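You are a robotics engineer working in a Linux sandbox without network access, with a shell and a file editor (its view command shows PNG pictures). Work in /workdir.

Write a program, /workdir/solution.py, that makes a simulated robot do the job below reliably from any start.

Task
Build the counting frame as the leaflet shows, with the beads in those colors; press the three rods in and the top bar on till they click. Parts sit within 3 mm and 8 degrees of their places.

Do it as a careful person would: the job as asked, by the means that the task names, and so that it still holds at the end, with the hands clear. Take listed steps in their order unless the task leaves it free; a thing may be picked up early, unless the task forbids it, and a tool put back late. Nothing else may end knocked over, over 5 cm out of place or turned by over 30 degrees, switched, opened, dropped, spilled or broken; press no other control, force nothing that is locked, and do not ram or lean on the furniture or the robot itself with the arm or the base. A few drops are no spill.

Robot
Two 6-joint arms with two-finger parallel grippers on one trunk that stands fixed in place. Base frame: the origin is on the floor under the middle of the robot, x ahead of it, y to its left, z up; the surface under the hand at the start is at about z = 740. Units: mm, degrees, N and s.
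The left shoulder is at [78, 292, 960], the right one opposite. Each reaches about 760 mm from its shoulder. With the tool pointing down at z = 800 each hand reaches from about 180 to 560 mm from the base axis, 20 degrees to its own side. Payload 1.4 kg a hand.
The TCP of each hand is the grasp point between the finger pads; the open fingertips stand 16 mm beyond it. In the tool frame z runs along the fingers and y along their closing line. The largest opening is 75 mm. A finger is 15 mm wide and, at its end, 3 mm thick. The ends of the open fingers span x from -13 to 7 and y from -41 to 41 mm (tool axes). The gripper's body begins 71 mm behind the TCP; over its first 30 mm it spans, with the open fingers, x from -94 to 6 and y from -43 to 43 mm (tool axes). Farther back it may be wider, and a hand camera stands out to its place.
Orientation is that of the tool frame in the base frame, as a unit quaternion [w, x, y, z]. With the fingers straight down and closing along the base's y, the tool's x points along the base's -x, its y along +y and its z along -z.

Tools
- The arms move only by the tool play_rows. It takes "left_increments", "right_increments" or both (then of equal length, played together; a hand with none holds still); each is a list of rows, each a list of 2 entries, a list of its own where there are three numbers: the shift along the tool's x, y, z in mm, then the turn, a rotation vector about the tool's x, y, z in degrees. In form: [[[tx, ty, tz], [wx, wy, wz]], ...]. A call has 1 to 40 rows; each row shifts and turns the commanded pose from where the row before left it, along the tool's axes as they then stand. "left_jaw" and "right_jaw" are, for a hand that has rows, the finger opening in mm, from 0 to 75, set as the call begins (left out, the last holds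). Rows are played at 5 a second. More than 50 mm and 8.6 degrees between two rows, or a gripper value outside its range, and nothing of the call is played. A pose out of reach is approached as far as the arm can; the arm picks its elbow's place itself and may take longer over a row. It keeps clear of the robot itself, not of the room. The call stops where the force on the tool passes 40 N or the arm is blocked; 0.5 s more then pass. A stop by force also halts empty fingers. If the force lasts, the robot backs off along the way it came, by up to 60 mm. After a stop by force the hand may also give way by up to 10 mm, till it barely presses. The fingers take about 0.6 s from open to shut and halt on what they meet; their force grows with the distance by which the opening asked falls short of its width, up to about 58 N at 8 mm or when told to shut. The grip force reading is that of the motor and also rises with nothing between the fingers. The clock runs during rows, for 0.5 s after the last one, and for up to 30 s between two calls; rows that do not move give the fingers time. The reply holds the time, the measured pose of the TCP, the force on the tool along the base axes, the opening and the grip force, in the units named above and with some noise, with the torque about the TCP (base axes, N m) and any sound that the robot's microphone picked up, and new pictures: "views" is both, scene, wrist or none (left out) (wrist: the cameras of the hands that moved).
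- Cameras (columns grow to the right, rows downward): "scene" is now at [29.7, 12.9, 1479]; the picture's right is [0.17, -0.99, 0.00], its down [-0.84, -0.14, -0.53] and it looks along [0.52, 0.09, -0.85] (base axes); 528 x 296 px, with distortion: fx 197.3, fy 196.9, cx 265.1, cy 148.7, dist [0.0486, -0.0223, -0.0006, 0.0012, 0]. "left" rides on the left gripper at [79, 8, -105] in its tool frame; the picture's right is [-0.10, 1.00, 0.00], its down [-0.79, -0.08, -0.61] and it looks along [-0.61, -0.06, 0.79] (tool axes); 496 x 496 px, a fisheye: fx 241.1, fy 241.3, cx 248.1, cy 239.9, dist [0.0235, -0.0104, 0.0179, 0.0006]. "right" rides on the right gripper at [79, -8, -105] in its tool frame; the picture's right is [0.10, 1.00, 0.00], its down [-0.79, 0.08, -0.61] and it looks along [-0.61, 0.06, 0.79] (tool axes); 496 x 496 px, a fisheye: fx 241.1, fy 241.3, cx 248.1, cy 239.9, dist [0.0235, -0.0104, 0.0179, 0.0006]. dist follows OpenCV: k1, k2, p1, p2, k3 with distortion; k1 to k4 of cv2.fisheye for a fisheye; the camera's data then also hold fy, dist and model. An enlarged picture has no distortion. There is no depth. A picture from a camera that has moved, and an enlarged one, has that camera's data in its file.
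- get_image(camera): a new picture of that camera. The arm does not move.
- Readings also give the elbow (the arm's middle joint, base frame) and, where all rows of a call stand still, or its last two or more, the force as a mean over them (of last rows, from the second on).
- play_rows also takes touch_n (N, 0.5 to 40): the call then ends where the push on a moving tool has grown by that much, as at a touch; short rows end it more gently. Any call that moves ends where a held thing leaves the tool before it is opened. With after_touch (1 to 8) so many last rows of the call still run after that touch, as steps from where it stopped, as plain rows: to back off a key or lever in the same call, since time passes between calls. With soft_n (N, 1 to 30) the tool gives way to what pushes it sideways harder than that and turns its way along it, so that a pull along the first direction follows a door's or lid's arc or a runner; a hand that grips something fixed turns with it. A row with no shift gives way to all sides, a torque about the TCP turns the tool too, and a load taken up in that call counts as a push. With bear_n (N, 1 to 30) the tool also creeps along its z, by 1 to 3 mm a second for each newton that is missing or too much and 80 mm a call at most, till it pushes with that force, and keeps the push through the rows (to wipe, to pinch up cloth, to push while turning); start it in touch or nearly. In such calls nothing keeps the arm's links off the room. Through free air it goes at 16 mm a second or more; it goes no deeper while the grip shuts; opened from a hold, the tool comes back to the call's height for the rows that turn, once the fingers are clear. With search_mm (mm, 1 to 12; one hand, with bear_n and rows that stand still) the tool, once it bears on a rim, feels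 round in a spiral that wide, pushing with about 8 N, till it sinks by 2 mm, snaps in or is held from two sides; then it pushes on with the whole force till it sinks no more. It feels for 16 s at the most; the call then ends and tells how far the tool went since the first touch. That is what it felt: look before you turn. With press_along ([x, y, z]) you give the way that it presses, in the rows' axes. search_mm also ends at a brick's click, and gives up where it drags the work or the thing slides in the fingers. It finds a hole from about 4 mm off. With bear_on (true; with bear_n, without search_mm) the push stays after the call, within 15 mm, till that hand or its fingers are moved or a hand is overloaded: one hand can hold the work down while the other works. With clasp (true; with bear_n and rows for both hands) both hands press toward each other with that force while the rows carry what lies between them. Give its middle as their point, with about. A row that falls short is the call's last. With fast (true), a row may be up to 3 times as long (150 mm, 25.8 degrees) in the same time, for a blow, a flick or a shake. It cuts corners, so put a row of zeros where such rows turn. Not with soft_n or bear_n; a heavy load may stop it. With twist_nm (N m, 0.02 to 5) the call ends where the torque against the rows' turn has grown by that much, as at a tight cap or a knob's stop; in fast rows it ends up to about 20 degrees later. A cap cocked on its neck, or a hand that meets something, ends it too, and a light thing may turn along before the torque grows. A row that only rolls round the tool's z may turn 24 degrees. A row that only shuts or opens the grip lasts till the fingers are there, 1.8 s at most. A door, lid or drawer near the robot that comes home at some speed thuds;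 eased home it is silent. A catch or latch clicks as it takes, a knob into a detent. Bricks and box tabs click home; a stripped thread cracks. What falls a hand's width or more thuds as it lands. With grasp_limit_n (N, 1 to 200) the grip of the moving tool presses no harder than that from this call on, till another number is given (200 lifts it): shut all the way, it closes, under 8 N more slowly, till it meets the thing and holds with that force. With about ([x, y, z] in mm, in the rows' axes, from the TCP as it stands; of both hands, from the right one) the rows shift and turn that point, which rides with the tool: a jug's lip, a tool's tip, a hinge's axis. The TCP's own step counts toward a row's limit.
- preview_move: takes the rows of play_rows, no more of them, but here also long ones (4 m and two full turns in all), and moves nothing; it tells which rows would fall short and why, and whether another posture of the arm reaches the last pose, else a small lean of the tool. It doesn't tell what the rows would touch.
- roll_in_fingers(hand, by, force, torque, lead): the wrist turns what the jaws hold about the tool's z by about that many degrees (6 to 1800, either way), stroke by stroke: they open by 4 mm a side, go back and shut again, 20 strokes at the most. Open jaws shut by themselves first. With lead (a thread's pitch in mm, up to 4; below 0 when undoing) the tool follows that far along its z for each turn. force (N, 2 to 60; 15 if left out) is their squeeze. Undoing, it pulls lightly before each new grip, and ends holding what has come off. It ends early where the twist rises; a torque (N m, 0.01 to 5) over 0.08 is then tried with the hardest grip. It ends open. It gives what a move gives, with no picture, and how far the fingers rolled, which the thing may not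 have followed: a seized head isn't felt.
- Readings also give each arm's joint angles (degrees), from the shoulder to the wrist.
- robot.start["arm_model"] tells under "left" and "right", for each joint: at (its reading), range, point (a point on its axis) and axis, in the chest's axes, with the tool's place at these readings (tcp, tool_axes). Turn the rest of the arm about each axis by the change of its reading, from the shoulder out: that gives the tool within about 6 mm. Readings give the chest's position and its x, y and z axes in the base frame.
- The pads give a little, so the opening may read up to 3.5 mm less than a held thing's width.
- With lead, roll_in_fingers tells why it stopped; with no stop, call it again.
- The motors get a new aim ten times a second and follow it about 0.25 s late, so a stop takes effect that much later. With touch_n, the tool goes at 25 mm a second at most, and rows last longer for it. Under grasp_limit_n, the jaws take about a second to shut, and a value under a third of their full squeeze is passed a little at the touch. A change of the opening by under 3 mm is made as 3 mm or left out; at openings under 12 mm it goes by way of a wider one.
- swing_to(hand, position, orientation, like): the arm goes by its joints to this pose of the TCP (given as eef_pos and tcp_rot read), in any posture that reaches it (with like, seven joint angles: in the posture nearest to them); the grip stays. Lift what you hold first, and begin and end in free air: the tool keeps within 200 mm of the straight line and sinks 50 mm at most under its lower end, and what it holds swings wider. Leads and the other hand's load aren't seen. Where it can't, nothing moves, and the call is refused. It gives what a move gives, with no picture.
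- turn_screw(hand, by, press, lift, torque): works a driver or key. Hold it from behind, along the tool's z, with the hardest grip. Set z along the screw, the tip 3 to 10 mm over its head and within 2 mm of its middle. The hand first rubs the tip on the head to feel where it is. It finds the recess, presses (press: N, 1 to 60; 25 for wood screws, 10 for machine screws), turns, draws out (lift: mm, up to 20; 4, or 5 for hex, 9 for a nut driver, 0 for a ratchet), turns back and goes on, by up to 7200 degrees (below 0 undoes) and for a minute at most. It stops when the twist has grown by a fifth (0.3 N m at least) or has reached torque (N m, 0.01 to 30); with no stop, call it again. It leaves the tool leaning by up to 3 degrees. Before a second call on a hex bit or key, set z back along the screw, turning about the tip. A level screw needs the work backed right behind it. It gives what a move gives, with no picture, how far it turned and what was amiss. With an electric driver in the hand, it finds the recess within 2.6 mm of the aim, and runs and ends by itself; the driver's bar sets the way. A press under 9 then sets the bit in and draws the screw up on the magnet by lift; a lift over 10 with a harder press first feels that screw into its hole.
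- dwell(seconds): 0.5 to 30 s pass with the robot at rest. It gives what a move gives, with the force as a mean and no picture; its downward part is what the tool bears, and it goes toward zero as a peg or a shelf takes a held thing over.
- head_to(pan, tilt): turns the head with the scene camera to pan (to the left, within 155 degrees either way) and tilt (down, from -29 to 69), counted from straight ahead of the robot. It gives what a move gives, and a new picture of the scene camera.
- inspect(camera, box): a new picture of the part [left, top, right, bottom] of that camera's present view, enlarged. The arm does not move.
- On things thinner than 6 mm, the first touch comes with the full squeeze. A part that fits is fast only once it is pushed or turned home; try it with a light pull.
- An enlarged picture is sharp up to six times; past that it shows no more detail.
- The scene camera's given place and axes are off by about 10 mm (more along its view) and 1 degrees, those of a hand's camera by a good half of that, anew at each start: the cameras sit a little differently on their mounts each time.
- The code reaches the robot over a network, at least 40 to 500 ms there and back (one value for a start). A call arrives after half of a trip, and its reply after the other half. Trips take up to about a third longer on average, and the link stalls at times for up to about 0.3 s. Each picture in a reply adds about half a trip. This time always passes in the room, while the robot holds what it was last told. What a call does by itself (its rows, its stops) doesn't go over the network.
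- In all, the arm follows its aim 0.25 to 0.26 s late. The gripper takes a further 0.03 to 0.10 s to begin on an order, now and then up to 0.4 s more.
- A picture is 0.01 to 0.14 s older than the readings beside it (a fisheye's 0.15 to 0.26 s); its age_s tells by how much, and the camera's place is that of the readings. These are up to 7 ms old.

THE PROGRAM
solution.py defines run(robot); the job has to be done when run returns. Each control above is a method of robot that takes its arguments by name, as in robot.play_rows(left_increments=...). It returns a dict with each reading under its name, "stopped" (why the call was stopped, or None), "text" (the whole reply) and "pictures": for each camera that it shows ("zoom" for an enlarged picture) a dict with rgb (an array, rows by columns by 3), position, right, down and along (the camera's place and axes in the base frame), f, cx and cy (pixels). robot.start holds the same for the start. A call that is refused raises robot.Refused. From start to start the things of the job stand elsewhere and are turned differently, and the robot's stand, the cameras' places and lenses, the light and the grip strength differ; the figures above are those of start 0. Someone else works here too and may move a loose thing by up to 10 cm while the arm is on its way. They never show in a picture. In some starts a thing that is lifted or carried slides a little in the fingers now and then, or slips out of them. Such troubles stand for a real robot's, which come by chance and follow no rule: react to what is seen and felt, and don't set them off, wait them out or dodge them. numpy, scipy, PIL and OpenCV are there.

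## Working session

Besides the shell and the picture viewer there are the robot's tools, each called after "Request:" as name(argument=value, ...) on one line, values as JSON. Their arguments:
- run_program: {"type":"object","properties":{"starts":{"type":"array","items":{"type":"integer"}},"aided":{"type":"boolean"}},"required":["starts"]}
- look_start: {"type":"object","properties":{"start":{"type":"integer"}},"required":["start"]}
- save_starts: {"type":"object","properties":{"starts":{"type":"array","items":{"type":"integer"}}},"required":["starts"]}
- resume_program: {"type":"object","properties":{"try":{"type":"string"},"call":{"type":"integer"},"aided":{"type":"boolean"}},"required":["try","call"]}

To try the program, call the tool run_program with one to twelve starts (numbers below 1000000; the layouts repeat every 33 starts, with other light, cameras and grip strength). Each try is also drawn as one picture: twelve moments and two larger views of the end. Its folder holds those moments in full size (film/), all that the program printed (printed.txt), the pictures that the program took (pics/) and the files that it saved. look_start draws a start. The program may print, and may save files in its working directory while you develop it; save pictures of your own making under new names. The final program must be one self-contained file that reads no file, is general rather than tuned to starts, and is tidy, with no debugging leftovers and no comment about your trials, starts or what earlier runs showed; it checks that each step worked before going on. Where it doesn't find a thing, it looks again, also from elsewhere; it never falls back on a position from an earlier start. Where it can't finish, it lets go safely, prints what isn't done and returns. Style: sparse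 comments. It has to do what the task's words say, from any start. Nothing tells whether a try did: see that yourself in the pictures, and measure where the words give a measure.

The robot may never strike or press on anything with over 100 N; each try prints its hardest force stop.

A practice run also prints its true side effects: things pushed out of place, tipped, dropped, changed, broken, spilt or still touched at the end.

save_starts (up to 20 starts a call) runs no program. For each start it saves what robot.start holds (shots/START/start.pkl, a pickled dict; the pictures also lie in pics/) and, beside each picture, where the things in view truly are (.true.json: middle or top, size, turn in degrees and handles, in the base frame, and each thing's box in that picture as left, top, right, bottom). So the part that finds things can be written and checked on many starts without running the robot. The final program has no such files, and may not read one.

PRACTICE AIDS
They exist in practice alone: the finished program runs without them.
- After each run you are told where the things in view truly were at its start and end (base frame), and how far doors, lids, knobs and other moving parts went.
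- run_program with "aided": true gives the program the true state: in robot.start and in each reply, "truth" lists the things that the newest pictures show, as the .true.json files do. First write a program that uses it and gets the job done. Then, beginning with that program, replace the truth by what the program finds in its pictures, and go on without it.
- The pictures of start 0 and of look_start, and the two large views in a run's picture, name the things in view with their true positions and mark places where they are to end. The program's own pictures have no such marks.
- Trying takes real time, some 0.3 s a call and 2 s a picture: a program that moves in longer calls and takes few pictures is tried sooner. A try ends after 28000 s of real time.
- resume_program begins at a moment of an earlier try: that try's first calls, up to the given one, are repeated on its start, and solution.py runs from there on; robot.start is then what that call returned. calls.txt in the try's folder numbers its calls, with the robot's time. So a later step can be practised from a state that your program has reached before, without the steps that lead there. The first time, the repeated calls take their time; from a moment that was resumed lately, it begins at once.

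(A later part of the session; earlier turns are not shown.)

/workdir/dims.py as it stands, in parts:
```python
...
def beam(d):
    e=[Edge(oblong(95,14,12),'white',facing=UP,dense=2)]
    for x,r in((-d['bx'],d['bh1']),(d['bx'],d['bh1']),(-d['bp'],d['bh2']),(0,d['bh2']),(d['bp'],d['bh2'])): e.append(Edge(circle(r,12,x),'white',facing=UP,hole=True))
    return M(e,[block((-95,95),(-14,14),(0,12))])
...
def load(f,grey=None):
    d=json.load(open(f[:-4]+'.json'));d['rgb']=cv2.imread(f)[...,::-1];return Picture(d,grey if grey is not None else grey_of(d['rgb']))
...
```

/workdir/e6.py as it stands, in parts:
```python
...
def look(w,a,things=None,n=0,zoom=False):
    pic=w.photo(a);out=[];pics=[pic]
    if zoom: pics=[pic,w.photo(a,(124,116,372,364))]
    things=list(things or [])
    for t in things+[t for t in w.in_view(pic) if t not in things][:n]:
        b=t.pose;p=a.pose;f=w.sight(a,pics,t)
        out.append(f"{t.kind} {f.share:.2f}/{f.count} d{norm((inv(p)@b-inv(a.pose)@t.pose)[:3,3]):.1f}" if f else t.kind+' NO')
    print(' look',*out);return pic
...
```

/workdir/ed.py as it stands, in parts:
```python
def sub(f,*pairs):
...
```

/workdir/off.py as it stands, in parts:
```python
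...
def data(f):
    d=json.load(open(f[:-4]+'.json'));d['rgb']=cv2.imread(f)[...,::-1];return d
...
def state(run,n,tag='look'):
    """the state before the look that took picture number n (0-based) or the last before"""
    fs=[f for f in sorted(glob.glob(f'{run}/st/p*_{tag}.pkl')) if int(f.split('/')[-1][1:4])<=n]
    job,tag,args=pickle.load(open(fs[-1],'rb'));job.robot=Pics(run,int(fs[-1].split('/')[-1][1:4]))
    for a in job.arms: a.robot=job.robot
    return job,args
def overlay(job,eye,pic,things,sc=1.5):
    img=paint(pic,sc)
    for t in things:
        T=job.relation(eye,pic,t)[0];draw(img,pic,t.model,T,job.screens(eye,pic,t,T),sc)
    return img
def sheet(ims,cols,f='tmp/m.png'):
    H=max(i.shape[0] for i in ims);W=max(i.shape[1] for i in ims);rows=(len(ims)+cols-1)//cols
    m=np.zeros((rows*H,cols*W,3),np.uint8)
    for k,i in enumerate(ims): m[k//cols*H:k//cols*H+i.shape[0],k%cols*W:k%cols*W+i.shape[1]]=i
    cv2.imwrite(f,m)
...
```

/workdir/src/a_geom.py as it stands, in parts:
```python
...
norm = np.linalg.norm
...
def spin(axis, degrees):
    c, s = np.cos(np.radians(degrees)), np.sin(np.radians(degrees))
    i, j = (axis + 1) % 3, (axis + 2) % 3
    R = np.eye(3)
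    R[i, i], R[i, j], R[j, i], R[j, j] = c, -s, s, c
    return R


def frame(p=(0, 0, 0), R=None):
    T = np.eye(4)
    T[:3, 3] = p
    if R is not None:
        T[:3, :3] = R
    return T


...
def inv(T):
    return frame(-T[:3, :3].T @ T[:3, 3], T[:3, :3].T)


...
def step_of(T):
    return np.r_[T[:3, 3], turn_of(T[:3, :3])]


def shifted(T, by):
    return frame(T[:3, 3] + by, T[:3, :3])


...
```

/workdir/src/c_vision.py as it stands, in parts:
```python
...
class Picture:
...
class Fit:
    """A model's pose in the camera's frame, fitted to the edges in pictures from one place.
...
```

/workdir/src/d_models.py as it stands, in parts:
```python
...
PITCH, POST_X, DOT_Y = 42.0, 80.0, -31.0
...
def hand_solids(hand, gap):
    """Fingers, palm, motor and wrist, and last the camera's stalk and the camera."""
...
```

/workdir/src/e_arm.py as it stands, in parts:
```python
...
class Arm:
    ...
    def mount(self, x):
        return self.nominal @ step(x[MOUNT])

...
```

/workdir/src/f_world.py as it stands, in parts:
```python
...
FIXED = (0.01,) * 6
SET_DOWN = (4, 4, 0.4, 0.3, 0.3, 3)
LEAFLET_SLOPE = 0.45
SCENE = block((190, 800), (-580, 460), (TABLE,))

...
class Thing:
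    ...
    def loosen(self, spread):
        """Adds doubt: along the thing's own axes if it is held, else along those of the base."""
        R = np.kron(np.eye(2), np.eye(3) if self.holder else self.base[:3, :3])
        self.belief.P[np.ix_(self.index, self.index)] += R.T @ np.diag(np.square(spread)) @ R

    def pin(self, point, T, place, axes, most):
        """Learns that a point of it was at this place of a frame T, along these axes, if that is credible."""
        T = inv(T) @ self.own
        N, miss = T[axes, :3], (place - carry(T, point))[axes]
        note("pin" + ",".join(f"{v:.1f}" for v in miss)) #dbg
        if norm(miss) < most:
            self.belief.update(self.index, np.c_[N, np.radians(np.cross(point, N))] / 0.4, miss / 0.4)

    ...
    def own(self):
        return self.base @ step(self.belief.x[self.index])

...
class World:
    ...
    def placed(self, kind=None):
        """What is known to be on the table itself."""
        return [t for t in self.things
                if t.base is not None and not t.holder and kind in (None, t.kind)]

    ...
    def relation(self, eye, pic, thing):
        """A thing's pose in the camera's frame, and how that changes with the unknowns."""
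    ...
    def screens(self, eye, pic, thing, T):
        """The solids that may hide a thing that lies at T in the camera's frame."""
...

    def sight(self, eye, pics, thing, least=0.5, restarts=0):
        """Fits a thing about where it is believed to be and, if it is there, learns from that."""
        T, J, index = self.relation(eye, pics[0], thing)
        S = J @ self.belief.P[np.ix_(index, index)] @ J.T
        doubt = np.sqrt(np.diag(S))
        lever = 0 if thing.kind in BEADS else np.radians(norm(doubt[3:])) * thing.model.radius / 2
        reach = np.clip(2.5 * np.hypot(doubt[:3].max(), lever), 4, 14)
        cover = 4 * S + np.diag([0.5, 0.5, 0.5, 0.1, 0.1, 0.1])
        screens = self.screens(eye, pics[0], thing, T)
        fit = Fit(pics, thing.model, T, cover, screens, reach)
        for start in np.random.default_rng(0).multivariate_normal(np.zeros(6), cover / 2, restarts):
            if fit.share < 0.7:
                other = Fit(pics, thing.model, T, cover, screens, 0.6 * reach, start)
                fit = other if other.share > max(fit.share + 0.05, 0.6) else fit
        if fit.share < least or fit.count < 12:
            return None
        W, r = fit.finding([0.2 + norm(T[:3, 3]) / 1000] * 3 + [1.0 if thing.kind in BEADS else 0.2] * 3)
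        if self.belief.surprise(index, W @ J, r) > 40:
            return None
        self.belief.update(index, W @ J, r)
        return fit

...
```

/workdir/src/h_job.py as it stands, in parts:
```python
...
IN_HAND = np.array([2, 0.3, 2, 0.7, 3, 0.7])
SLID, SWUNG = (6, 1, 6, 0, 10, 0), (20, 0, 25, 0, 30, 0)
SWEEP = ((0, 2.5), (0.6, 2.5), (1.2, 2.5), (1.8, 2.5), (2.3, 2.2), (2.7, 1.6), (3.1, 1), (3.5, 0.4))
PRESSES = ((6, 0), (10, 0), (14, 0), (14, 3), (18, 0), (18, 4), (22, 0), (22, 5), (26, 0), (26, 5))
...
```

```bash
cd /workdir && cat src/a_geom.py; cat off.py rep.py v2.py shares.py mkres.py build.sh dev.py
```

```text
"""Builds the counting frame: rods, beads, middle beam, yellow beads, top bar."""
import functools
import itertools

import cv2
import numpy as np
from scipy.spatial import ConvexHull, cKDTree
from scipy.spatial.transform import Rotation

TABLE = 740.0
HANDS = ("left", "right")
SIDE = {"left": 1, "right": -1}
UP = np.array([0.0, 0.0, 1.0])
norm = np.linalg.norm


# ---------------------------------------------------------------- geometry

def spin(axis, degrees):
    c, s = np.cos(np.radians(degrees)), np.sin(np.radians(degrees))
    i, j = (axis + 1) % 3, (axis + 2) % 3
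    R = np.eye(3)
    R[i, i], R[i, j], R[j, i], R[j, j] = c, -s, s, c
    return R


def frame(p=(0, 0, 0), R=None):
    T = np.eye(4)
    T[:3, 3] = p
    if R is not None:
        T[:3, :3] = R
    return T


def flat(x, y, z, yaw=0.0):
    return frame((x, y, z), spin(2, yaw))


def inv(T):
    return frame(-T[:3, :3].T @ T[:3, 3], T[:3, :3].T)


def carry(T, P):
    return np.asarray(P, float) @ T[:3, :3].T + T[:3, 3]


def turn(degrees):
    return cv2.Rodrigues(np.radians(np.array(degrees, float)))[0]


def turn_of(R):
    return np.degrees(Rotation.from_matrix(R).as_rotvec())


def step(v):
    return frame(v[:3], turn(v[3:]))


def step_of(T):
    return np.r_[T[:3, 3], turn_of(T[:3, :3])]


def shifted(T, by):
    return frame(T[:3, 3] + by, T[:3, :3])


def raised(T, by):
    return shifted(T, UP * by)


def between(A, B, s):
    R = A[:3, :3] @ turn(s * turn_of(A[:3, :3].T @ B[:3, :3]))
    return frame((1 - s) * A[:3, 3] + s * B[:3, 3], R)


def yaw_of(T):
    return np.degrees(np.arctan2(T[1, 0], T[0, 0]))


def wrap(a, period=360.0):
    return (a + period / 2) % period - period / 2


def unit(v):
    return v / (norm(v, axis=-1, keepdims=True) + 1e-12)


def lean_of(T):
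    return np.degrees(np.arccos(np.clip(T[2, 2], -1, 1)))


def aligning(a, b):
    """The least rotation that takes direction a to direction b."""
    c = np.cross(a, b)
    return turn(unit(c) * np.degrees(np.arctan2(norm(c), a @ b)))


def circle(r, z, x=0.0, y=0.0, n=32):
    a = np.arange(n) * 2 * np.pi / n
    return np.c_[x + r * np.cos(a), y + r * np.sin(a), np.full(n, float(z))]


def lathe(profile, x=0.0, y=0.0, n=32):
    return np.vstack([circle(r, z, x, y, n) for r, z in profile])


def block(xs, ys, zs):
    return np.array(list(itertools.product(xs, ys, zs)), float)


def oblong(x, y, z):
    return np.array([[-x, -y, z], [x, -y, z], [x, y, z], [-x, y, z]], float)


class Solid:
    """A convex body, for hiding and for clearance."""

    def __init__(self, points):
        planes = np.unique(ConvexHull(points).equations.round(4), axis=0)
        self.points, self.normals, self.offsets = points, planes[:, :3], planes[:, 3]
        self.centre = (points.min(0) + points.max(0)) / 2
        self.radius = norm(points - self.centre, axis=1).max()

    def distance(self, P):
        return (P @ self.normals.T + self.offsets).max(-1)

    def hides(self, eye, P, margin):
        a = self.normals @ eye + self.offsets - margin
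        d = (P - eye) @ self.normals.T
        d[np.abs(d) < 1e-9] = 1e-9
        t = -a / d
        enter = np.maximum(np.where(d < 0, t, 0).max(1), 0)
        leave = np.minimum(np.where(d > 0, t, 1).min(1), 1 - 2.0 / norm(P - eye, axis=1))
        return enter < leave


import sys,glob,json,pickle,time
import os
_fs=sorted(glob.glob('src/*.py'))
if os.environ.get('OLD'):
    exec(open('runs/'+os.environ['OLD']+'/solution.py').read());_fs=[f for f in _fs if f[4] in os.environ.get('NEW','')]
exec(''.join(open(f).read() for f in _fs))
np.set_printoptions(precision=1,suppress=True,linewidth=200)
def data(f):
    d=json.load(open(f[:-4]+'.json'));d['rgb']=cv2.imread(f)[...,::-1];return d
class Fake:
    class Refused(Exception): pass
    def __init__(s,run):
        s.n=int(run.split('start')[1].strip('/'));s.start=pickle.load(open(f'shots/{s.n%33}/start.pkl','rb'))
        s.files=sorted(glob.glob(run+'/pics/*.png'),key=lambda f:int(f.split('/')[-1].split('_')[0]));
        for f in s.files[:3]: s.start['pictures'][f[:-4].split('_')[-1]]=data(f)
        s.files=s.files[4:]
    def get_image(s,camera): return {'pictures':{camera:data(s.files.pop(0))}}
    def inspect(s,camera,box): return {'pictures':{'zoom':data(s.files.pop(0))}}
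def truth(n):
    th={}
    for f in glob.glob(f'shots/{n%33}/pics/*.true.json'):
        for t in json.load(open(f))['things']: th[(t['name'],tuple(t['centre']))]=t
    return list(th.values())
def paint(pic,sc=1): return cv2.resize((np.clip(pic.rgb*.6,0,1)*255).astype(np.uint8)[...,::-1],None,fx=sc,fy=sc,interpolation=cv2.INTER_CUBIC).copy()
def draw(img,pic,model,T,screens=(),sc=1,mm=1.2):
    P,uv,n,c=visible_edges(pic,model,T,screens)
    if len(P)<3: return img
    scale=np.maximum(mm*pic.f[0]/norm(carry(T,P),axis=1),2);o,w=find_edges(pic,uv,n,c,scale,scale.mean()/mm)[:2]
    for a,oo,ww,s in zip(uv,o,w,scale):
        ok=ww>.15 and abs(oo)<max(.9,.45*s)
        cv2.circle(img,tuple((((a+.5)*sc-.5)*16).astype(int)),14,(0,255,0) if ok else (255,0,255),-1,cv2.LINE_AA,4)
    return img
def note(*a): print(*a,end=' ')
class Pics:
    class Refused(Exception): pass
    def __init__(s,run,n):
        s.files=sorted(glob.glob(run+'/pics/*.png'),key=lambda f:int(f.split('/')[-1].split('_')[0]))[4:];s.n=n;s.log=[]
    def get_image(s,camera): s.n+=1;return {'pictures':{camera:data(s.files[s.n-1])}}
    def inspect(s,camera,box): s.n+=1;return {'pictures':{'zoom':data(s.files[s.n-1])}}
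def state(run,n,tag='look'):
    """the state before the look that took picture number n (0-based) or the last before"""
    fs=[f for f in sorted(glob.glob(f'{run}/st/p*_{tag}.pkl')) if int(f.split('/')[-1][1:4])<=n]
    job,tag,args=pickle.load(open(fs[-1],'rb'));job.robot=Pics(run,int(fs[-1].split('/')[-1][1:4]))
    for a in job.arms: a.robot=job.robot
    return job,args
def overlay(job,eye,pic,things,sc=1.5):
    img=paint(pic,sc)
    for t in things:
        T=job.relation(eye,pic,t)[0];draw(img,pic,t.model,T,job.screens(eye,pic,t,T),sc)
    return img
def sheet(ims,cols,f='tmp/m.png'):
    H=max(i.shape[0] for i in ims);W=max(i.shape[1] for i in ims);rows=(len(ims)+cols-1)//cols
    m=np.zeros((rows*H,cols*W,3),np.uint8)
    for k,i in enumerate(ims): m[k//cols*H:k//cols*H+i.shape[0],k%cols*W:k%cols*W+i.shape[1]]=i
    cv2.imwrite(f,m)
def readings(run):
    """for each picture, the last readings of both arms"""
    out=[];last={}
    for k,a,r in pickle.load(open(run+'/log.pkl','rb')):
        if k in('get_image','inspect'): out.append(dict(last))
        else: last.update({k:v for k,v in r.items() if k!='heard'})
    return out
# rep.py RUN : replays a run with its own code and dumps the state before each look -> RUN/st/pNNN.pkl
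import sys,glob,json,pickle,os,copy,io,contextlib
import cv2
def data(f):
    d=json.load(open(f[:-4]+'.json'));d['rgb']=cv2.imread(f)[...,::-1];return d
def files(run):
    return sorted(glob.glob(run+'/pics/*.png'),key=lambda f:int(f.split('/')[-1].split('_')[0]))
class End(BaseException): pass
class Replay:
    class Refused(Exception): pass
    def __init__(s,run):
        s.all=pickle.load(open(run+'/log.pkl','rb'));s.start=dict(s.all[0][2]);fs=files(run)
        s.start['pictures']={f[:-4].split('_')[-1]:data(f) for f in fs[:3]}
        s.files=fs[4:];s.n=0;s.log=[0]
    def __getattr__(s,name):
        def f(**k):
            if len(s.log)>=len(s.all): raise End()
            n,a,r=s.all[len(s.log)];s.log.append(0)
            if n!=name: print('DIVERGED at',len(s.log),n,name);raise End()
            r=dict(r)
            if n in('get_image','inspect'):
                r['pictures']={k['camera'] if n=='get_image' else 'zoom':data(s.files[s.n])};s.n+=1
            return r
        return f
if __name__=='__main__':
    run_=sys.argv[1].rstrip('/')
    exec(open(run_+'/solution.py').read())
    os.makedirs(run_+'/st',exist_ok=True)
    R=Replay(run_)
    def dump(job,tag,args):
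        rb=job.robot;job.robot=None;pics=job.__dict__.pop('pics',None)
        for a in job.arms: a.robot=None
        pickle.dump((job,tag,args),open(f'{run_}/st/p{R.n:03d}_{tag}.pkl','wb'))
        job.robot=rb;job.pics=pics
        for a in job.arms: a.robot=rb
    def hook(name):
        f0=getattr(Job,name)
        def f(self,*a,**k):
            dump(self,name,(a,k) if name!='search' else None);return f0(self,*a,**k)
        setattr(Job,name,f)
    for n in ('look','survey','fetch','calibrate'): hook(n)
    try: Job(R).build()
    except End: pass
    print()
# v2.py sc run:n ... : overlay after a look (zoom only with z)
exec(open('off.py').read())
ims=[];sc=float(sys.argv[1])
for a in sys.argv[2:]:
    run,n=a.split(':')[:2];job,(args,kw)=state('runs/'+run,int(n)-1);arm=args[0]
    try: job.look(*args,**kw)
    except Trouble as e: print(e)
    for pic in job.pics[a.endswith('z'):]: ims.append(overlay(job,arm,pic,set(list(args[1:])),sc*496/pic.size[0]))
    print(a,job.robot.n,arm.name,[t.kind for t in args[1:]],arm.q,arm.pose[:3,3])
sheet(ims,2)
# shares.py TAG KINDS run... : first-sight shares of each look with the current src -> tmp/sh_TAG_run.pkl
exec(open('off.py').read())
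def note(*a): pass
tag,kinds=sys.argv[1],sys.argv[2].split(',')
Fit0=Fit
fits=[]
class Fit(Fit0):
    def __init__(s,*a,**k):
        Fit0.__init__(s,*a,**k);fits.append((a[1],s))
for run in sys.argv[3:]:
    out={}
    P=Pics('runs/'+run,0)
    greys={}
    if 1:
        for cam in HANDS: greys[cam]=grey_of(np.vstack([data(f)['rgb'] for f in P.files if f.endswith(cam+'.png')][:1]))
    for f in sorted(glob.glob(f'runs/{run}/st/p*_look.pkl')):
        n=int(f.split('/')[-1][1:4])
        job,(args,kw)=state('runs/'+run,n);arm=args[0]
        if kinds!=['all'] and not any(t.kind in kinds for t in args[1:]): continue
        if greys: arm.grey=greys[arm.name]
        fits.clear();kw['others']=0
        job.make_out=lambda arm,thing,spread:job.sight(arm,job.pics,thing,0.3) or True
        job.look(*args,**kw)
        for t in args[1:]:
            fit=[s for m,s in fits if m is t.model][0]
            out[n,t.kind+('*' if t is arm.held else '+' if arm.held else '')]=(fit.share,fit.count,inv(arm.pose)@t.pose)
    pickle.dump(out,open(f'tmp/sh_{tag}_{run}.pkl','wb'))
    by={}
    for (n,k),v in out.items(): by.setdefault(k,[]).append((v[0],n))
    print(run[4:],' '.join(f'{k}:{100*min(v)[0]:.0f}@{min(v)[1]+1}/{100*np.median([x[0] for x in v]):.0f}' for k,v in sorted(by.items())),flush=True)
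# mkres.py STATE.pkl body.py : solution.py = src + dev + a pickled job state + body(job, robot), for resume_program
import sys,base64,zlib,subprocess
blob=base64.b64encode(zlib.compress(open(sys.argv[1],'rb').read(),9)).decode()
open('tmp/res.py','w').write('''
import base64,zlib,io
BLOB="%s"
class Un(pickle.Unpickler):
    def find_class(s,m,n): return globals()[n] if m=='__main__' else super().find_class(m,n)
def run0(robot):
    job=Un(io.BytesIO(zlib.decompress(base64.b64decode(BLOB)))).load()[0];job.robot=robot;job.pics=[]
    for a in job.arms:
        a.robot=robot;lead=a.command-a.q;a.trail=[];a.take_in(robot.start);a.command=a.q+lead
    body(job,robot)
'''%blob+open(sys.argv[2]).read())
subprocess.run(['./build.sh','dev.py','tmp/res.py']);print(len(blob))
#!/bin/bash
# build.sh [extra files] -> solution.py ; build.sh final -> without #dbg lines
cd /workdir
if [ "$1" = final ]; then cat src/*.py | grep -v '#dbg$' > solution.py; else cat src/*.py "$@" > solution.py; fi
python -m py_compile solution.py


import pickle,time,traceback
np.set_printoptions(precision=0,suppress=True,linewidth=200)
def note(*a): print(*a,end=' ')
def extra(r): return [l for l in r['text'].split('\n') if l and not l.startswith(('left','right','chest','head','t:','stop','heard: snap'))] or ''
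class Log:
    def __init__(s,robot): s.r=robot;s.n=0;s.start=robot.start;s.Refused=robot.Refused;s.log=[('start',{},{k:v for k,v in robot.start.items() if k!='pictures'})]
    def __getattr__(s,n):
        def f(**k):
            r=getattr(s.r,n)(**k);s.log.append((n,k,{a:b for a,b in r.items() if a!='pictures'}))
            s.n+=n in('get_image','inspect')
            if n=='play_rows' and extra(r): note('<'+' '.join(extra(r)).replace('heard: ','')+'>')
            return r
        return f
run0=run
def wrapped(robot): return robot
def run(robot):
    L=Log(wrapped(robot));t=time.time()
    try: run0(L)
    finally: pickle.dump(L.log,open('log.pkl','wb'))
```

```bash
cd /workdir && export OMP_NUM_THREADS=1 OPENBLAS_NUM_THREADS=1 && cat runs/036_start163/printed.txt | head -20; cat > an70.py <<'E'
# shares of long things at their believed pose and slid by a pitch
exec(open('off.py').read())
def note(*a): pass
s0=World.sight
kinds=sys.argv[2].split(',')
def sight(self,eye,pics,thing,least=0.5,restarts=0):
    fit=s0(self,eye,pics,thing,least,restarts)
    if thing.kind in kinds:
        T=self.relation(eye,pics[0],thing)[0];o=[]
        t=time.time()
        for x in (-80,-42,0,42,80):
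            G=T@frame((x,0,0));f=Fit(pics,thing.model,G,np.diag(np.square([4,2,2,1,2,1])),self.screens(eye,pics[0],thing,G),5)
            o.append(f'{f.share*100:3.0f}/{f.count:<3d}')
        print(f'p{self.robot.n}',eye.name,thing.kind,'*' if thing.holder is eye else ' ',fit and round(fit.share*100),'|',*o,f'{time.time()-t:.1f}s',flush=True)
    return fit
World.sight=sight
run=sys.argv[1]
for f in sorted(glob.glob(f'runs/{run}/st/p*_look.pkl')+glob.glob(f'runs/{run}/st/p*_survey.pkl')):
    n=int(f.split('/')[-1][1:4]);tag=f[:-4].split('_')[-1]
    job,(args,kw)=state('runs/'+run,n,tag)
    job.park_both=lambda:None
    try: getattr(job,tag)(*args,**kw)
    except Trouble as e: print(n,e)
E
python an70.py 036_start163 beam
```

```text
|0 s1.8:1:1 k11 pin0.1,-0.1 F14 |1 s1.8:1:2 k12 pin-0.2,-0.8 F14 |2 s1.8:2:-3 k12 pin0.1,0.2 F14 |3 |4 |5 |6 |7 |8 |9 |10 |11 |12 |13 |14 |15 
  !! #374 p100 the right arm stopped: stopped in row 6 (right hand): the held thing left the tool; the commanded pose is now the measured one !! DROPPED found beam [ 409. -149.  746.] 0 |16 |17 |18 |19 n n n F10 |20 The counting frame is built.
p7 scene beam   100 |  54/184  70/251 100/394  73/192  62/125 0.3s
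p90 right beam   100 |  48/57   64/90  100/152  85/88   83/85  0.1s
p95 right beam   100 |  37/94   66/130 100/172  78/83   63/40  0.1s
p100 right beam   100 |  56/103  85/146 100/253  69/153  58/99  0.1s
p107 scene beam   100 |  59/194  71/251 100/410  71/204  59/124 0.3s
p108 right beam   100 |  77/109  84/146 100/253  70/156  58/100 0.1s
p110 right beam * 81 |  58/159  59/182  81/321  55/185  31/73  0.2s
```

```bash
cd /workdir && export OMP_NUM_THREADS=1 OPENBLAS_NUM_THREADS=1 && ls runs/035_start163; sed -n 345,372p runs/035_start163/calls.txt | cut -c1-200; cat > an71.py <<'E'
exec(open('off.py').read())
job,(args,kw)=state('runs/036_start163',108)
arm=job.arms[1];beam=arm.held
log=pickle.load(open('runs/037_start163/log.pkl','rb'))
for a,b in ((418,419),(440,441),(462,463),(484,485)):
  for two in (1,0):
    pics=[Picture(data(f'runs/037_start163/pics/{a}_right.png'),arm.grey),Picture(data(f'runs/037_start163/pics/{b}_zoom.png'),arm.grey)][:1+two]
    beam.loosen(SLID)
    fit=job.sight(arm,pics,beam,0.3)
    T=job.relation(arm,pics[0],beam)[0];o=[]
    for x in (-80,-42,0,42,80):
        G=T@frame((x,0,0));f=Fit(pics,beam.model,G,np.diag(np.square([4,2,2,1,2,1])),[(s,arm.mount(job.belief.x[arm.index]),.8) for s in hand_solids('right',27)[:7]],5)
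        o.append(f'{f.share*100:3.0f}/{f.count:<3d}')
    print(a,two,fit and fit.share,*o)
E
python an71.py; python an70.py 036_start229 rack,foot 2>&1 | head -70
```

```text
calls.txt
film.png
printed.txt
solution.py
345 721.4 s play_rows
346 723.5 s play_rows
347 730.1 s play_rows
348 730.3 s get_image
349 730.6 s inspect
350 732.6 s play_rows
351 733.9 s play_rows
352 735.2 s play_rows
353 737.5 s play_rows
354 739.2 s play_rows
355 740.5 s play_rows
356 742.6 s play_rows
357 747.5 s play_rows
358 747.7 s get_image
359 748.0 s inspect
360 756.5 s play_rows
361 756.7 s get_image
362 759.2 s play_rows
363 759.4 s get_image
364 761.0 s play_rows
365 762.9 s play_rows
366 764.2 s play_rows
367 765.9 s play_rows
368 768.0 s play_rows
369 771.5 s play_rows
370 771.7 s get_image
371 772.0 s inspect
372 774.0 s play_rows
418 1 0.6350106307583274  69/197  75/241  64/224  45/165  16/36 
418 0 0.6166666666666667  79/111  82/131  60/124  43/75   27/25 
440 1 0.6415775586724067  69/194  77/251  64/231  45/159  16/37 
440 0 0.5368683718028697  78/110  80/129  55/128  44/73   21/23 
462 1 0.6273504273504273  67/183  81/263  63/226  45/150  14/36 
462 0 0.5618215845290082  76/104  84/135  56/117  41/66   12/15 
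484 1 0.6229597388465725  65/175  79/256  63/231  41/139  15/42 
484 0 0.5645505971087366  76/101  84/135  55/122  44/68   13/17 
p7 scene foot   99 |  26/82   36/131  99/423  34/163  26/128 0.5s
p7 scene rack   95 |  16/55   62/237  95/363  67/200  18/42  0.3s
p16 right rack   95 |  13/36   56/172  95/320  63/183  11/30  0.1s
p18 right foot   96 |  19/104  32/195  96/570  43/155  24/63  0.3s
p20 right foot   99 |  22/122  33/197  99/497  53/195  28/78  0.3s
p21 right foot   97 |  17/65   33/128  97/398  32/119  20/68  0.2s
p22 right rack   97 |  19/36   57/135  97/248  43/101  12/28  0.1s
p24 right foot   96 |  19/91   28/164  96/679  33/202  19/100 0.4s
p26 right foot   98 |  32/167  32/199  98/661  43/237  32/172 0.4s
p27 right foot   96 |  23/100  42/186  96/458  41/177  19/80  0.2s
p28 right rack   98 |  26/43   24/60   99/216  21/59   20/37  0.1s
p30 right foot   95 |  27/147  38/229  95/731  41/277  26/179 0.4s
p32 right foot   97 |  25/135  43/252  97/719  42/285  30/183 0.4s
p33 right foot   95 |  34/161  52/261  95/507  51/260  32/160 0.2s
p36 right foot   92 |  31/200  43/273  92/420  45/170  24/74  0.4s
p38 right foot   92 |  35/194  51/268  93/438  50/184  27/74  0.4s
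p40 right foot   93 |  39/283  45/341  93/717  35/248  32/178 0.5s
p43 right foot   92 |  36/202  51/296  92/478  46/197  33/87  0.5s
p45 right foot   91 |  34/272  40/353  91/775  29/231  27/154 0.6s
p48 right foot   90 |  22/155  36/243  90/436  52/169  37/81  0.5s
p50 right foot   90 |  30/254  35/344  90/835  26/227  26/164 0.6s
p53 right foot   91 |  29/192  46/307  91/485  49/168  35/67  0.5s
p55 right foot   91 |  26/231  33/337  90/860  24/216  23/157 0.6s
p58 right foot   88 |  33/164  40/258  88/579  46/260  29/129 0.6s
p60 right foot   87 |  23/154  37/293  87/770  27/246  18/144 0.7s
p63 right foot   85 |  21/121  27/224  86/472  43/233  35/114 0.6s
p65 right foot   83 |  18/133  30/269  83/795  24/238  11/98  0.7s
p68 right foot   90 |  25/175  38/299  90/675  37/285  20/134 0.7s
p70 right foot   85 |  11/83   24/228  85/874  20/212   7/61  0.8s
p73 right foot   91 |  23/157  34/264  91/675  34/255  19/120 0.8s
p75 right foot   85 |  11/90   23/232  85/930  21/230   9/85  0.9s
p78 right foot   79 |  34/177  32/214  79/541  31/246  30/194 0.8s
p80 right foot   76 |  16/87   19/141  76/675  20/201  18/163 0.8s
p81 right rack   95 |  12/6    20/11   95/62   26/33   35/31  0.0s
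p83 right foot   78 |  26/179  29/209  78/552  22/241  22/189 0.8s
p85 right foot   78 |  14/85   17/146  78/776  18/203  16/166 0.9s
p88 right foot   75 |  32/174  29/215  75/547  28/230  27/182 0.8s
p90 right foot   76 |  14/87   12/113  76/787  15/182  14/157 1.0s
p91 right foot   76 |  15/31   30/95   75/320  28/136  19/86  0.4s
p93 right foot   76 |  19/110  25/163  76/552  30/215  26/157 0.9s
p95 right foot   79 |  14/96   14/135  79/885  16/208  14/167 1.0s
p96 right foot   76 |  13/30   29/108  77/370  28/137  19/78  0.5s
p98 right foot   100 |  35/67   62/77  100/127  26/65   22/45  0.8s
p99 right foot   81 |  21/141  32/217  80/545  34/235  25/167 0.5s
p102 right foot   84 |  27/260  40/346  86/606  47/248  32/117 1.1s
p104 right foot   73 |  18/213  25/316  72/827  24/246  23/185 1.2s
p107 right foot   73 |  18/176  25/258  74/629  29/215  29/149 1.2s
p109 right foot   74 |  16/155  25/249  74/628  29/221  29/152 1.2s
p111 right foot   68 |  14/139  23/279  68/798  24/294  18/188 1.2s
p114 right foot   68 |  16/132  24/209  69/580  24/189  15/101 1.2s
p116 right foot   68 |  15/120  22/232  68/773  23/303  18/216 1.3s
p117 right foot   62 |  16/54   25/103  63/263  18/74   18/52  0.6s
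p119 right foot   100 |  79/67   56/77  100/97   30/64   25/44  1.1s
p121 right foot   100 |  53/70   79/80  100/104  43/66   33/45  1.2s
p122 right foot   75 |  23/175  28/247  75/599  29/245  24/182 0.7s
```

```bash
cd /workdir && export OMP_NUM_THREADS=1 OPENBLAS_NUM_THREADS=1 && cat ed.py && python - <<'E'
from ed import sub
sub('f',('''SET_DOWN = (4, 4, 0.4, 0.3, 0.3, 3)
''','''SET_DOWN = (4, 4, 0.4, 0.3, 0.3, 3)
SLID, SWUNG = (6, 1, 6, 0, 10, 0), (20, 0, 25, 0, 30, 0)
'''),
('''    def pin(self, point''','''    def slide(self, by):
        self.base = shifted(self.base, by * self.own[:3, 0])
        self.loosen(SLID if self.holder else SET_DOWN)

    def pin(self, point'''),
('''    def sight(self, eye, pics, thing, least=0.5, restarts=0):
''','''    def miscount(self, eye, pics, thing, fit):
        """A row of holes or rods also fits when it is taken one off; returns the shift that fits better, if any."""
        if thing.kind in ("foot", "rack", "beam") and fit.share < 0.92:
            for by in (-PITCH, PITCH):
                T = fit.pose @ frame((by, 0, 0))
                other = Fit(pics, thing.model, T, np.diag([16, 4, 4, 1, 4, 1]), self.screens(eye, pics[0], thing, T), 5)
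                if other.share > max(fit.share + 0.07, 0.6) and other.count > fit.count:
                    return by
        return 0

    def sight(self, eye, pics, thing, least=0.5, restarts=0, slides=2):
'''),
('''        if fit.share < least or fit.count < 12:
            return None
        W, r =''','''        by = slides and self.miscount(eye, pics, thing, fit)
        if by:
            note("SLIDE", thing.kind, by, f"p{self.robot.n}") #dbg
            thing.slide(by)
            return self.sight(eye, pics, thing, least, restarts, slides - 1)
        if fit.share < least or fit.count < 12:
            return None
        W, r ='''))
sub('h',('''SLID, SWUNG = (6, 1, 6, 0, 10, 0), (20, 0, 25, 0, 30, 0)
''',''))
E
ls runs/036_start163/st | tail -22 | tr '\n' ' '
cat > an72.py <<'E'
# replays all looks/surveys with the current src; with a 2nd arg the belief is first shifted by a pitch
exec(open('off.py').read())
run=sys.argv[1];by=float(sys.argv[2]) if len(sys.argv)>2 else 0
for f in sorted(glob.glob(f'runs/{run}/st/p*_look.pkl')+glob.glob(f'runs/{run}/st/p*_survey.pkl')):
    n=int(f.split('/')[-1][1:4]);tag=f[:-4].split('_')[-1]
    job,(args,kw)=state('runs/'+run,n,tag)
    job.park_both=lambda:None
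    ts=[t for t in (args[1:] if tag=='look' else job.placed()) if t.kind in('foot','rack','beam','bar')]
    if not ts: continue
    before=[t.pose for t in ts]
    for t in ts: t.base=shifted(t.base,by*t.own[:3,0])
    try: getattr(job,tag)(*args,**kw)
    except Trouble as e: print(n,e,end=' ');print();continue
    bad=[(t.kind,round(norm((t.pose-T)[:3,3]))) if t.base is not None else (t.kind,None) for t,T in zip(ts,before) if t.base is None or norm((t.pose-T)[:3,3])>6]
    if bad: print('\nBAD',n,tag,bad)
print('done')
E
(python an72.py 036_start163; python an72.py 036_start163 40 | sed 's/SLIDE \(.\)[a-z]* -*42.0/\1/g') > tmp/o1.txt 2>&1 &
(python an72.py 036_start229; python an72.py 036_start229 -43 | sed 's/SLIDE \(.\)[a-z]* -*42.0/\1/g') > tmp/o2.txt 2>&1; wait; cat tmp/o1.txt tmp/o2.txt
```

```text
def sub(f,*pairs):
    f={'a':'a_geom','c':'c_vision','d':'d_models','e':'e_arm','f':'f_world','g':'g_plan','h':'h_job'}.get(f,f);f=f if '.' in f else f'/workdir/src/{f}.py'
    s=open(f).read()
    for a,b in pairs:
        if isinstance(a,tuple): i=s.index(a[0]);j=s.index(a[1],i);s=s[:i]+b+s[j:]
        else:
            assert s.count(a)==1,(s.count(a),a);s=s.replace(a,b)
    open(f,'w').write(s)
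p100_survey.pkl p107_fetch.pkl p107_look.pkl p108_look.pkl p110_look.pkl p111_fetch.pkl p111_look.pkl p112_look.pkl p114_look.pkl p116_fetch.pkl p116_look.pkl p117_look.pkl p119_look.pkl p121_look.pkl p123_fetch.pkl p123_look.pkl p124_look.pkl p126_look.pkl p128_fetch.pkl p128_look.pkl p129_look.pkl p131_look.pkl found beam [ 409. -149.  746.] 0 done
r p16 d39 f p18 d41 f p20 d40 f p21 d41 r p22 d41 f p24 d41 f p26 d40 f p27 d40 r p28 d40 f p30 d40 f p32 d40 f p33 d40 f p36 d38 f p38 d40 f p40 d41 f p43 d39 f p45 d40 f p48 d39 f p50 d40 f p53 d40 f p55 d40 f p57 d40 f p60 d39 f p62 d40 f p65 d39 f p67 d41 f p69 d40 f p72 d40 f p74 d40 f p77 d40 f p79 d40 f p82 d39 f p84 d39 f p87 d39 f p89 d39 f p92 d39 f p94 d40 f p97 d40 f p99 d40 b p100 d41 f p107 r p107 lost bar [ 363. -129.] found beam [ 409. -149.  746.] 0 found bar [ 363. -169.  748.] 0 b p108 d41 b p110 f p110 d40 f p111 d40 f p114 d41 f p116 d40 f p119 d41 f p121 d40 f p123 d40 f p126 d40 f p128 d40 retry bar p129 128 the bar part is not where it was 
retry foot p131 129 the foot part is not where it was 
f p132 d40 done
done
r p16 d43 f p18 d42 f p20 d43 f p21 d42 r p22 d43 f p24 d42 f p26 d43 f p27 d43 r p28 d44 f p30 d43 f p32 d43 f p33 d43 f p36 d45 f p38 d43 f p40 d42 f p43 d43 f p45 d42 f p48 d43 f p50 d42 f p53 d43 f p55 d43 f p58 d44 f p60 d43 f p63 d43 f p65 d43 f p68 d43 f p70 d43 f p73 d43 f p75 d43 f p78 d44 f p80 d43 f p83 d44 f p85 d43 f p88 d44 f p90 d43 f p93 d43 f p95 d43 b p96 d43 b p98 f p98 d44 f p99 d43 f p102 d42 f p104 d43 f p107 d42 f p109 d43 f p111 d43 f p114 d43 f p116 d43 retry bar p117 116 the bar part is not where it was 
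retry bar p119 f p119 d43 
BAD 117 look [('bar', 18)]
retry bar p121 f p121 d43 
BAD 119 look [('bar', 9)]
f p122 d43 done
```

```bash
cd /workdir && export OMP_NUM_THREADS=1 OPENBLAS_NUM_THREADS=1 && (python rep.py runs/036_start196 >/dev/null 2>&1 & python rep.py runs/036_start262 > /dev/null 2>&1; wait); cat > an73.py <<'E'
# held long parts: belief shifted, error of the fit that results
exec(open('off.py').read())
def note(*a): pass
for run in sys.argv[1:]:
  for f in sorted(glob.glob(f'runs/{run}/st/p*_look.pkl')):
    n=int(f.split('/')[-1][1:4])
    job,(args,kw)=state('runs/'+run,n);arm=args[0]
    if not(arm.held and arm.held.kind in('bar','beam') and arm.held in args): continue
    job.look(*args,**kw);ref=arm.held.own;o=[]
    for by in ((-43,0,0),(-20,0,0),(-10,0,0),(-5,0,0),(5,0,0),(10,0,0),(20,0,0),(43,0,0),(0,-6,0),(0,0,12),(0,0,-12),(6,-5,8)):
        job,(args,kw)=state('runs/'+run,n);arm=args[0];t=arm.held
        t.base=frame((by[0],0,by[1]),spin(1,by[2]))@t.base
        try: job.look(*args[:2],**kw);e=step_of(inv(ref)@t.own);o.append(f'{e[0]:.0f},{e[2]:.0f},{e[4]:.0f}')
        except Trouble as e: o.append('X')
    print(run[9:],n,t.kind,*[f'{x:>9s}' for x in o],flush=True)
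E
python an73.py 036_start163 036_start196 > tmp/o1.txt 2>&1 & python an73.py 036_start229 036_start262 > tmp/o2.txt 2>&1; wait; cat tmp/o1.txt tmp/o2.txt
```

```text
163 108 beam    -0,0,0    0,4,-5    0,0,-0    0,0,-0   -0,-0,0    -0,0,0    -0,0,0   0,-0,-0    -0,0,0  -3,-7,11    0,4,-6    -0,0,0
163 129 bar   40,2,-0    5,-1,1    6,-1,1     0,0,0   -2,0,-0   -2,0,-0   -2,0,-0         X    -0,1,0   -0,-0,0    0,0,-0   -2,1,-0
196 96 beam    -0,0,0    0,1,-1    0,0,-0    0,0,-0   -0,-0,0   -0,-0,0   -0,-0,0   0,-0,-0    -0,0,0    -0,0,0    0,4,-5    -0,0,0
196 117 bar   41,1,-0    6,-1,1    8,-1,1    0,0,-0   -0,-0,0   -0,-0,0    -0,0,0  -12,2,-2    -0,1,0    -0,0,0   0,-0,-0    -0,1,0
196 119 bar   43,5,-1    6,-1,1    0,-0,0    0,-0,0    0,-0,0    0,-0,0  -20,-2,0         X   -1,3,-0    0,-0,0   1,2,-12     0,0,0
229 96 beam    -0,0,0    1,-0,0    0,0,-0    0,0,-0    -0,0,0    -0,0,0    -0,0,0  -0,-0,-0    -0,0,0    -0,0,0    0,3,-4    -0,0,0
229 117 bar   36,-7,6    6,-1,1    7,-1,1    0,0,-0   -0,-0,0   -0,-0,0  -19,-1,1  -16,2,-3    -0,1,0   -0,-1,1   0,-0,-0    -0,1,0
229 119 bar   44,-9,6    9,-1,1    0,-0,0     5,0,0    0,-0,0    0,-0,0  -20,-2,0         X    -1,3,0    0,-0,0   1,1,-11    0,-0,0
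262 111 beam    -0,0,0   24,5,-4   0,-0,-0   0,-0,-0    -0,0,0    -1,0,0  -20,-1,0  -0,-0,-0    -0,1,0    -0,0,0    0,5,-6    -1,1,0
262 140 bar    40,1,0    6,-1,1    6,-1,1    0,0,-0    -0,0,0   -8,1,-2   -0,-0,0         X    -0,1,0   -0,-1,1   0,-0,-0    -8,0,1
```

```bash
cd /workdir && export OMP_NUM_THREADS=1 OPENBLAS_NUM_THREADS=1 && cat > an74.py <<'E'
exec(open('off.py').read())
ims=[]
for run,n,by in (('036_start196',117,(0,0,0)),('036_start196',117,(-10,0,0)),('036_start196',119,(20,0,0)),('036_start196',119,(0,0,-12)),('036_start262',111,(-20,0,0)),('036_start163',108,(0,0,12))):
    job,(args,kw)=state('runs/'+run,n);arm=args[0];t=arm.held
    t.base=frame((by[0],0,by[1]),spin(1,by[2]))@t.base
    try: job.look(*args[:2],**kw)
    except Trouble as e: print(e)
    f=job.sight(arm,job.pics,t,0.1);print(run,n,by,f.share,f.count,step_of(t.own))
    ims+= [overlay(job,arm,p,[t],1) for p in job.pics]
sheet(ims,4)
E
python an74.py
```

```text
036_start196 117 (0, 0, 0) 0.9717314487632509 275 [   2.4   -0.1   10.4    0.2 -170.1   -0.1]
d4 036_start196 117 (-10, 0, 0) 0.7970149253731342 258 [  -3.7    0.    12.3    0.  -169.2    0. ]
ba41 036_start196 119 (20, 0, 0) 0.4061855670103093 198 [  22.3   -0.     8.4    0.1 -169.7    0. ]
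036_start196 119 (0, 0, -12) 0.6101995565410198 150 [  1.6   0.    8.5   0.7 178.3   0.4]
be45 d3 036_start262 111 (-20, 0, 0) 0.44070021881838073 176 [ -22.6   -0.5   12.3    0.8 -173.7    0.1]
be40 d6 036_start163 108 (0, 0, 12) 0.3986878627302549 158 [   3.4   -0.2   19.6    0.5 -159.6    0.1]
```

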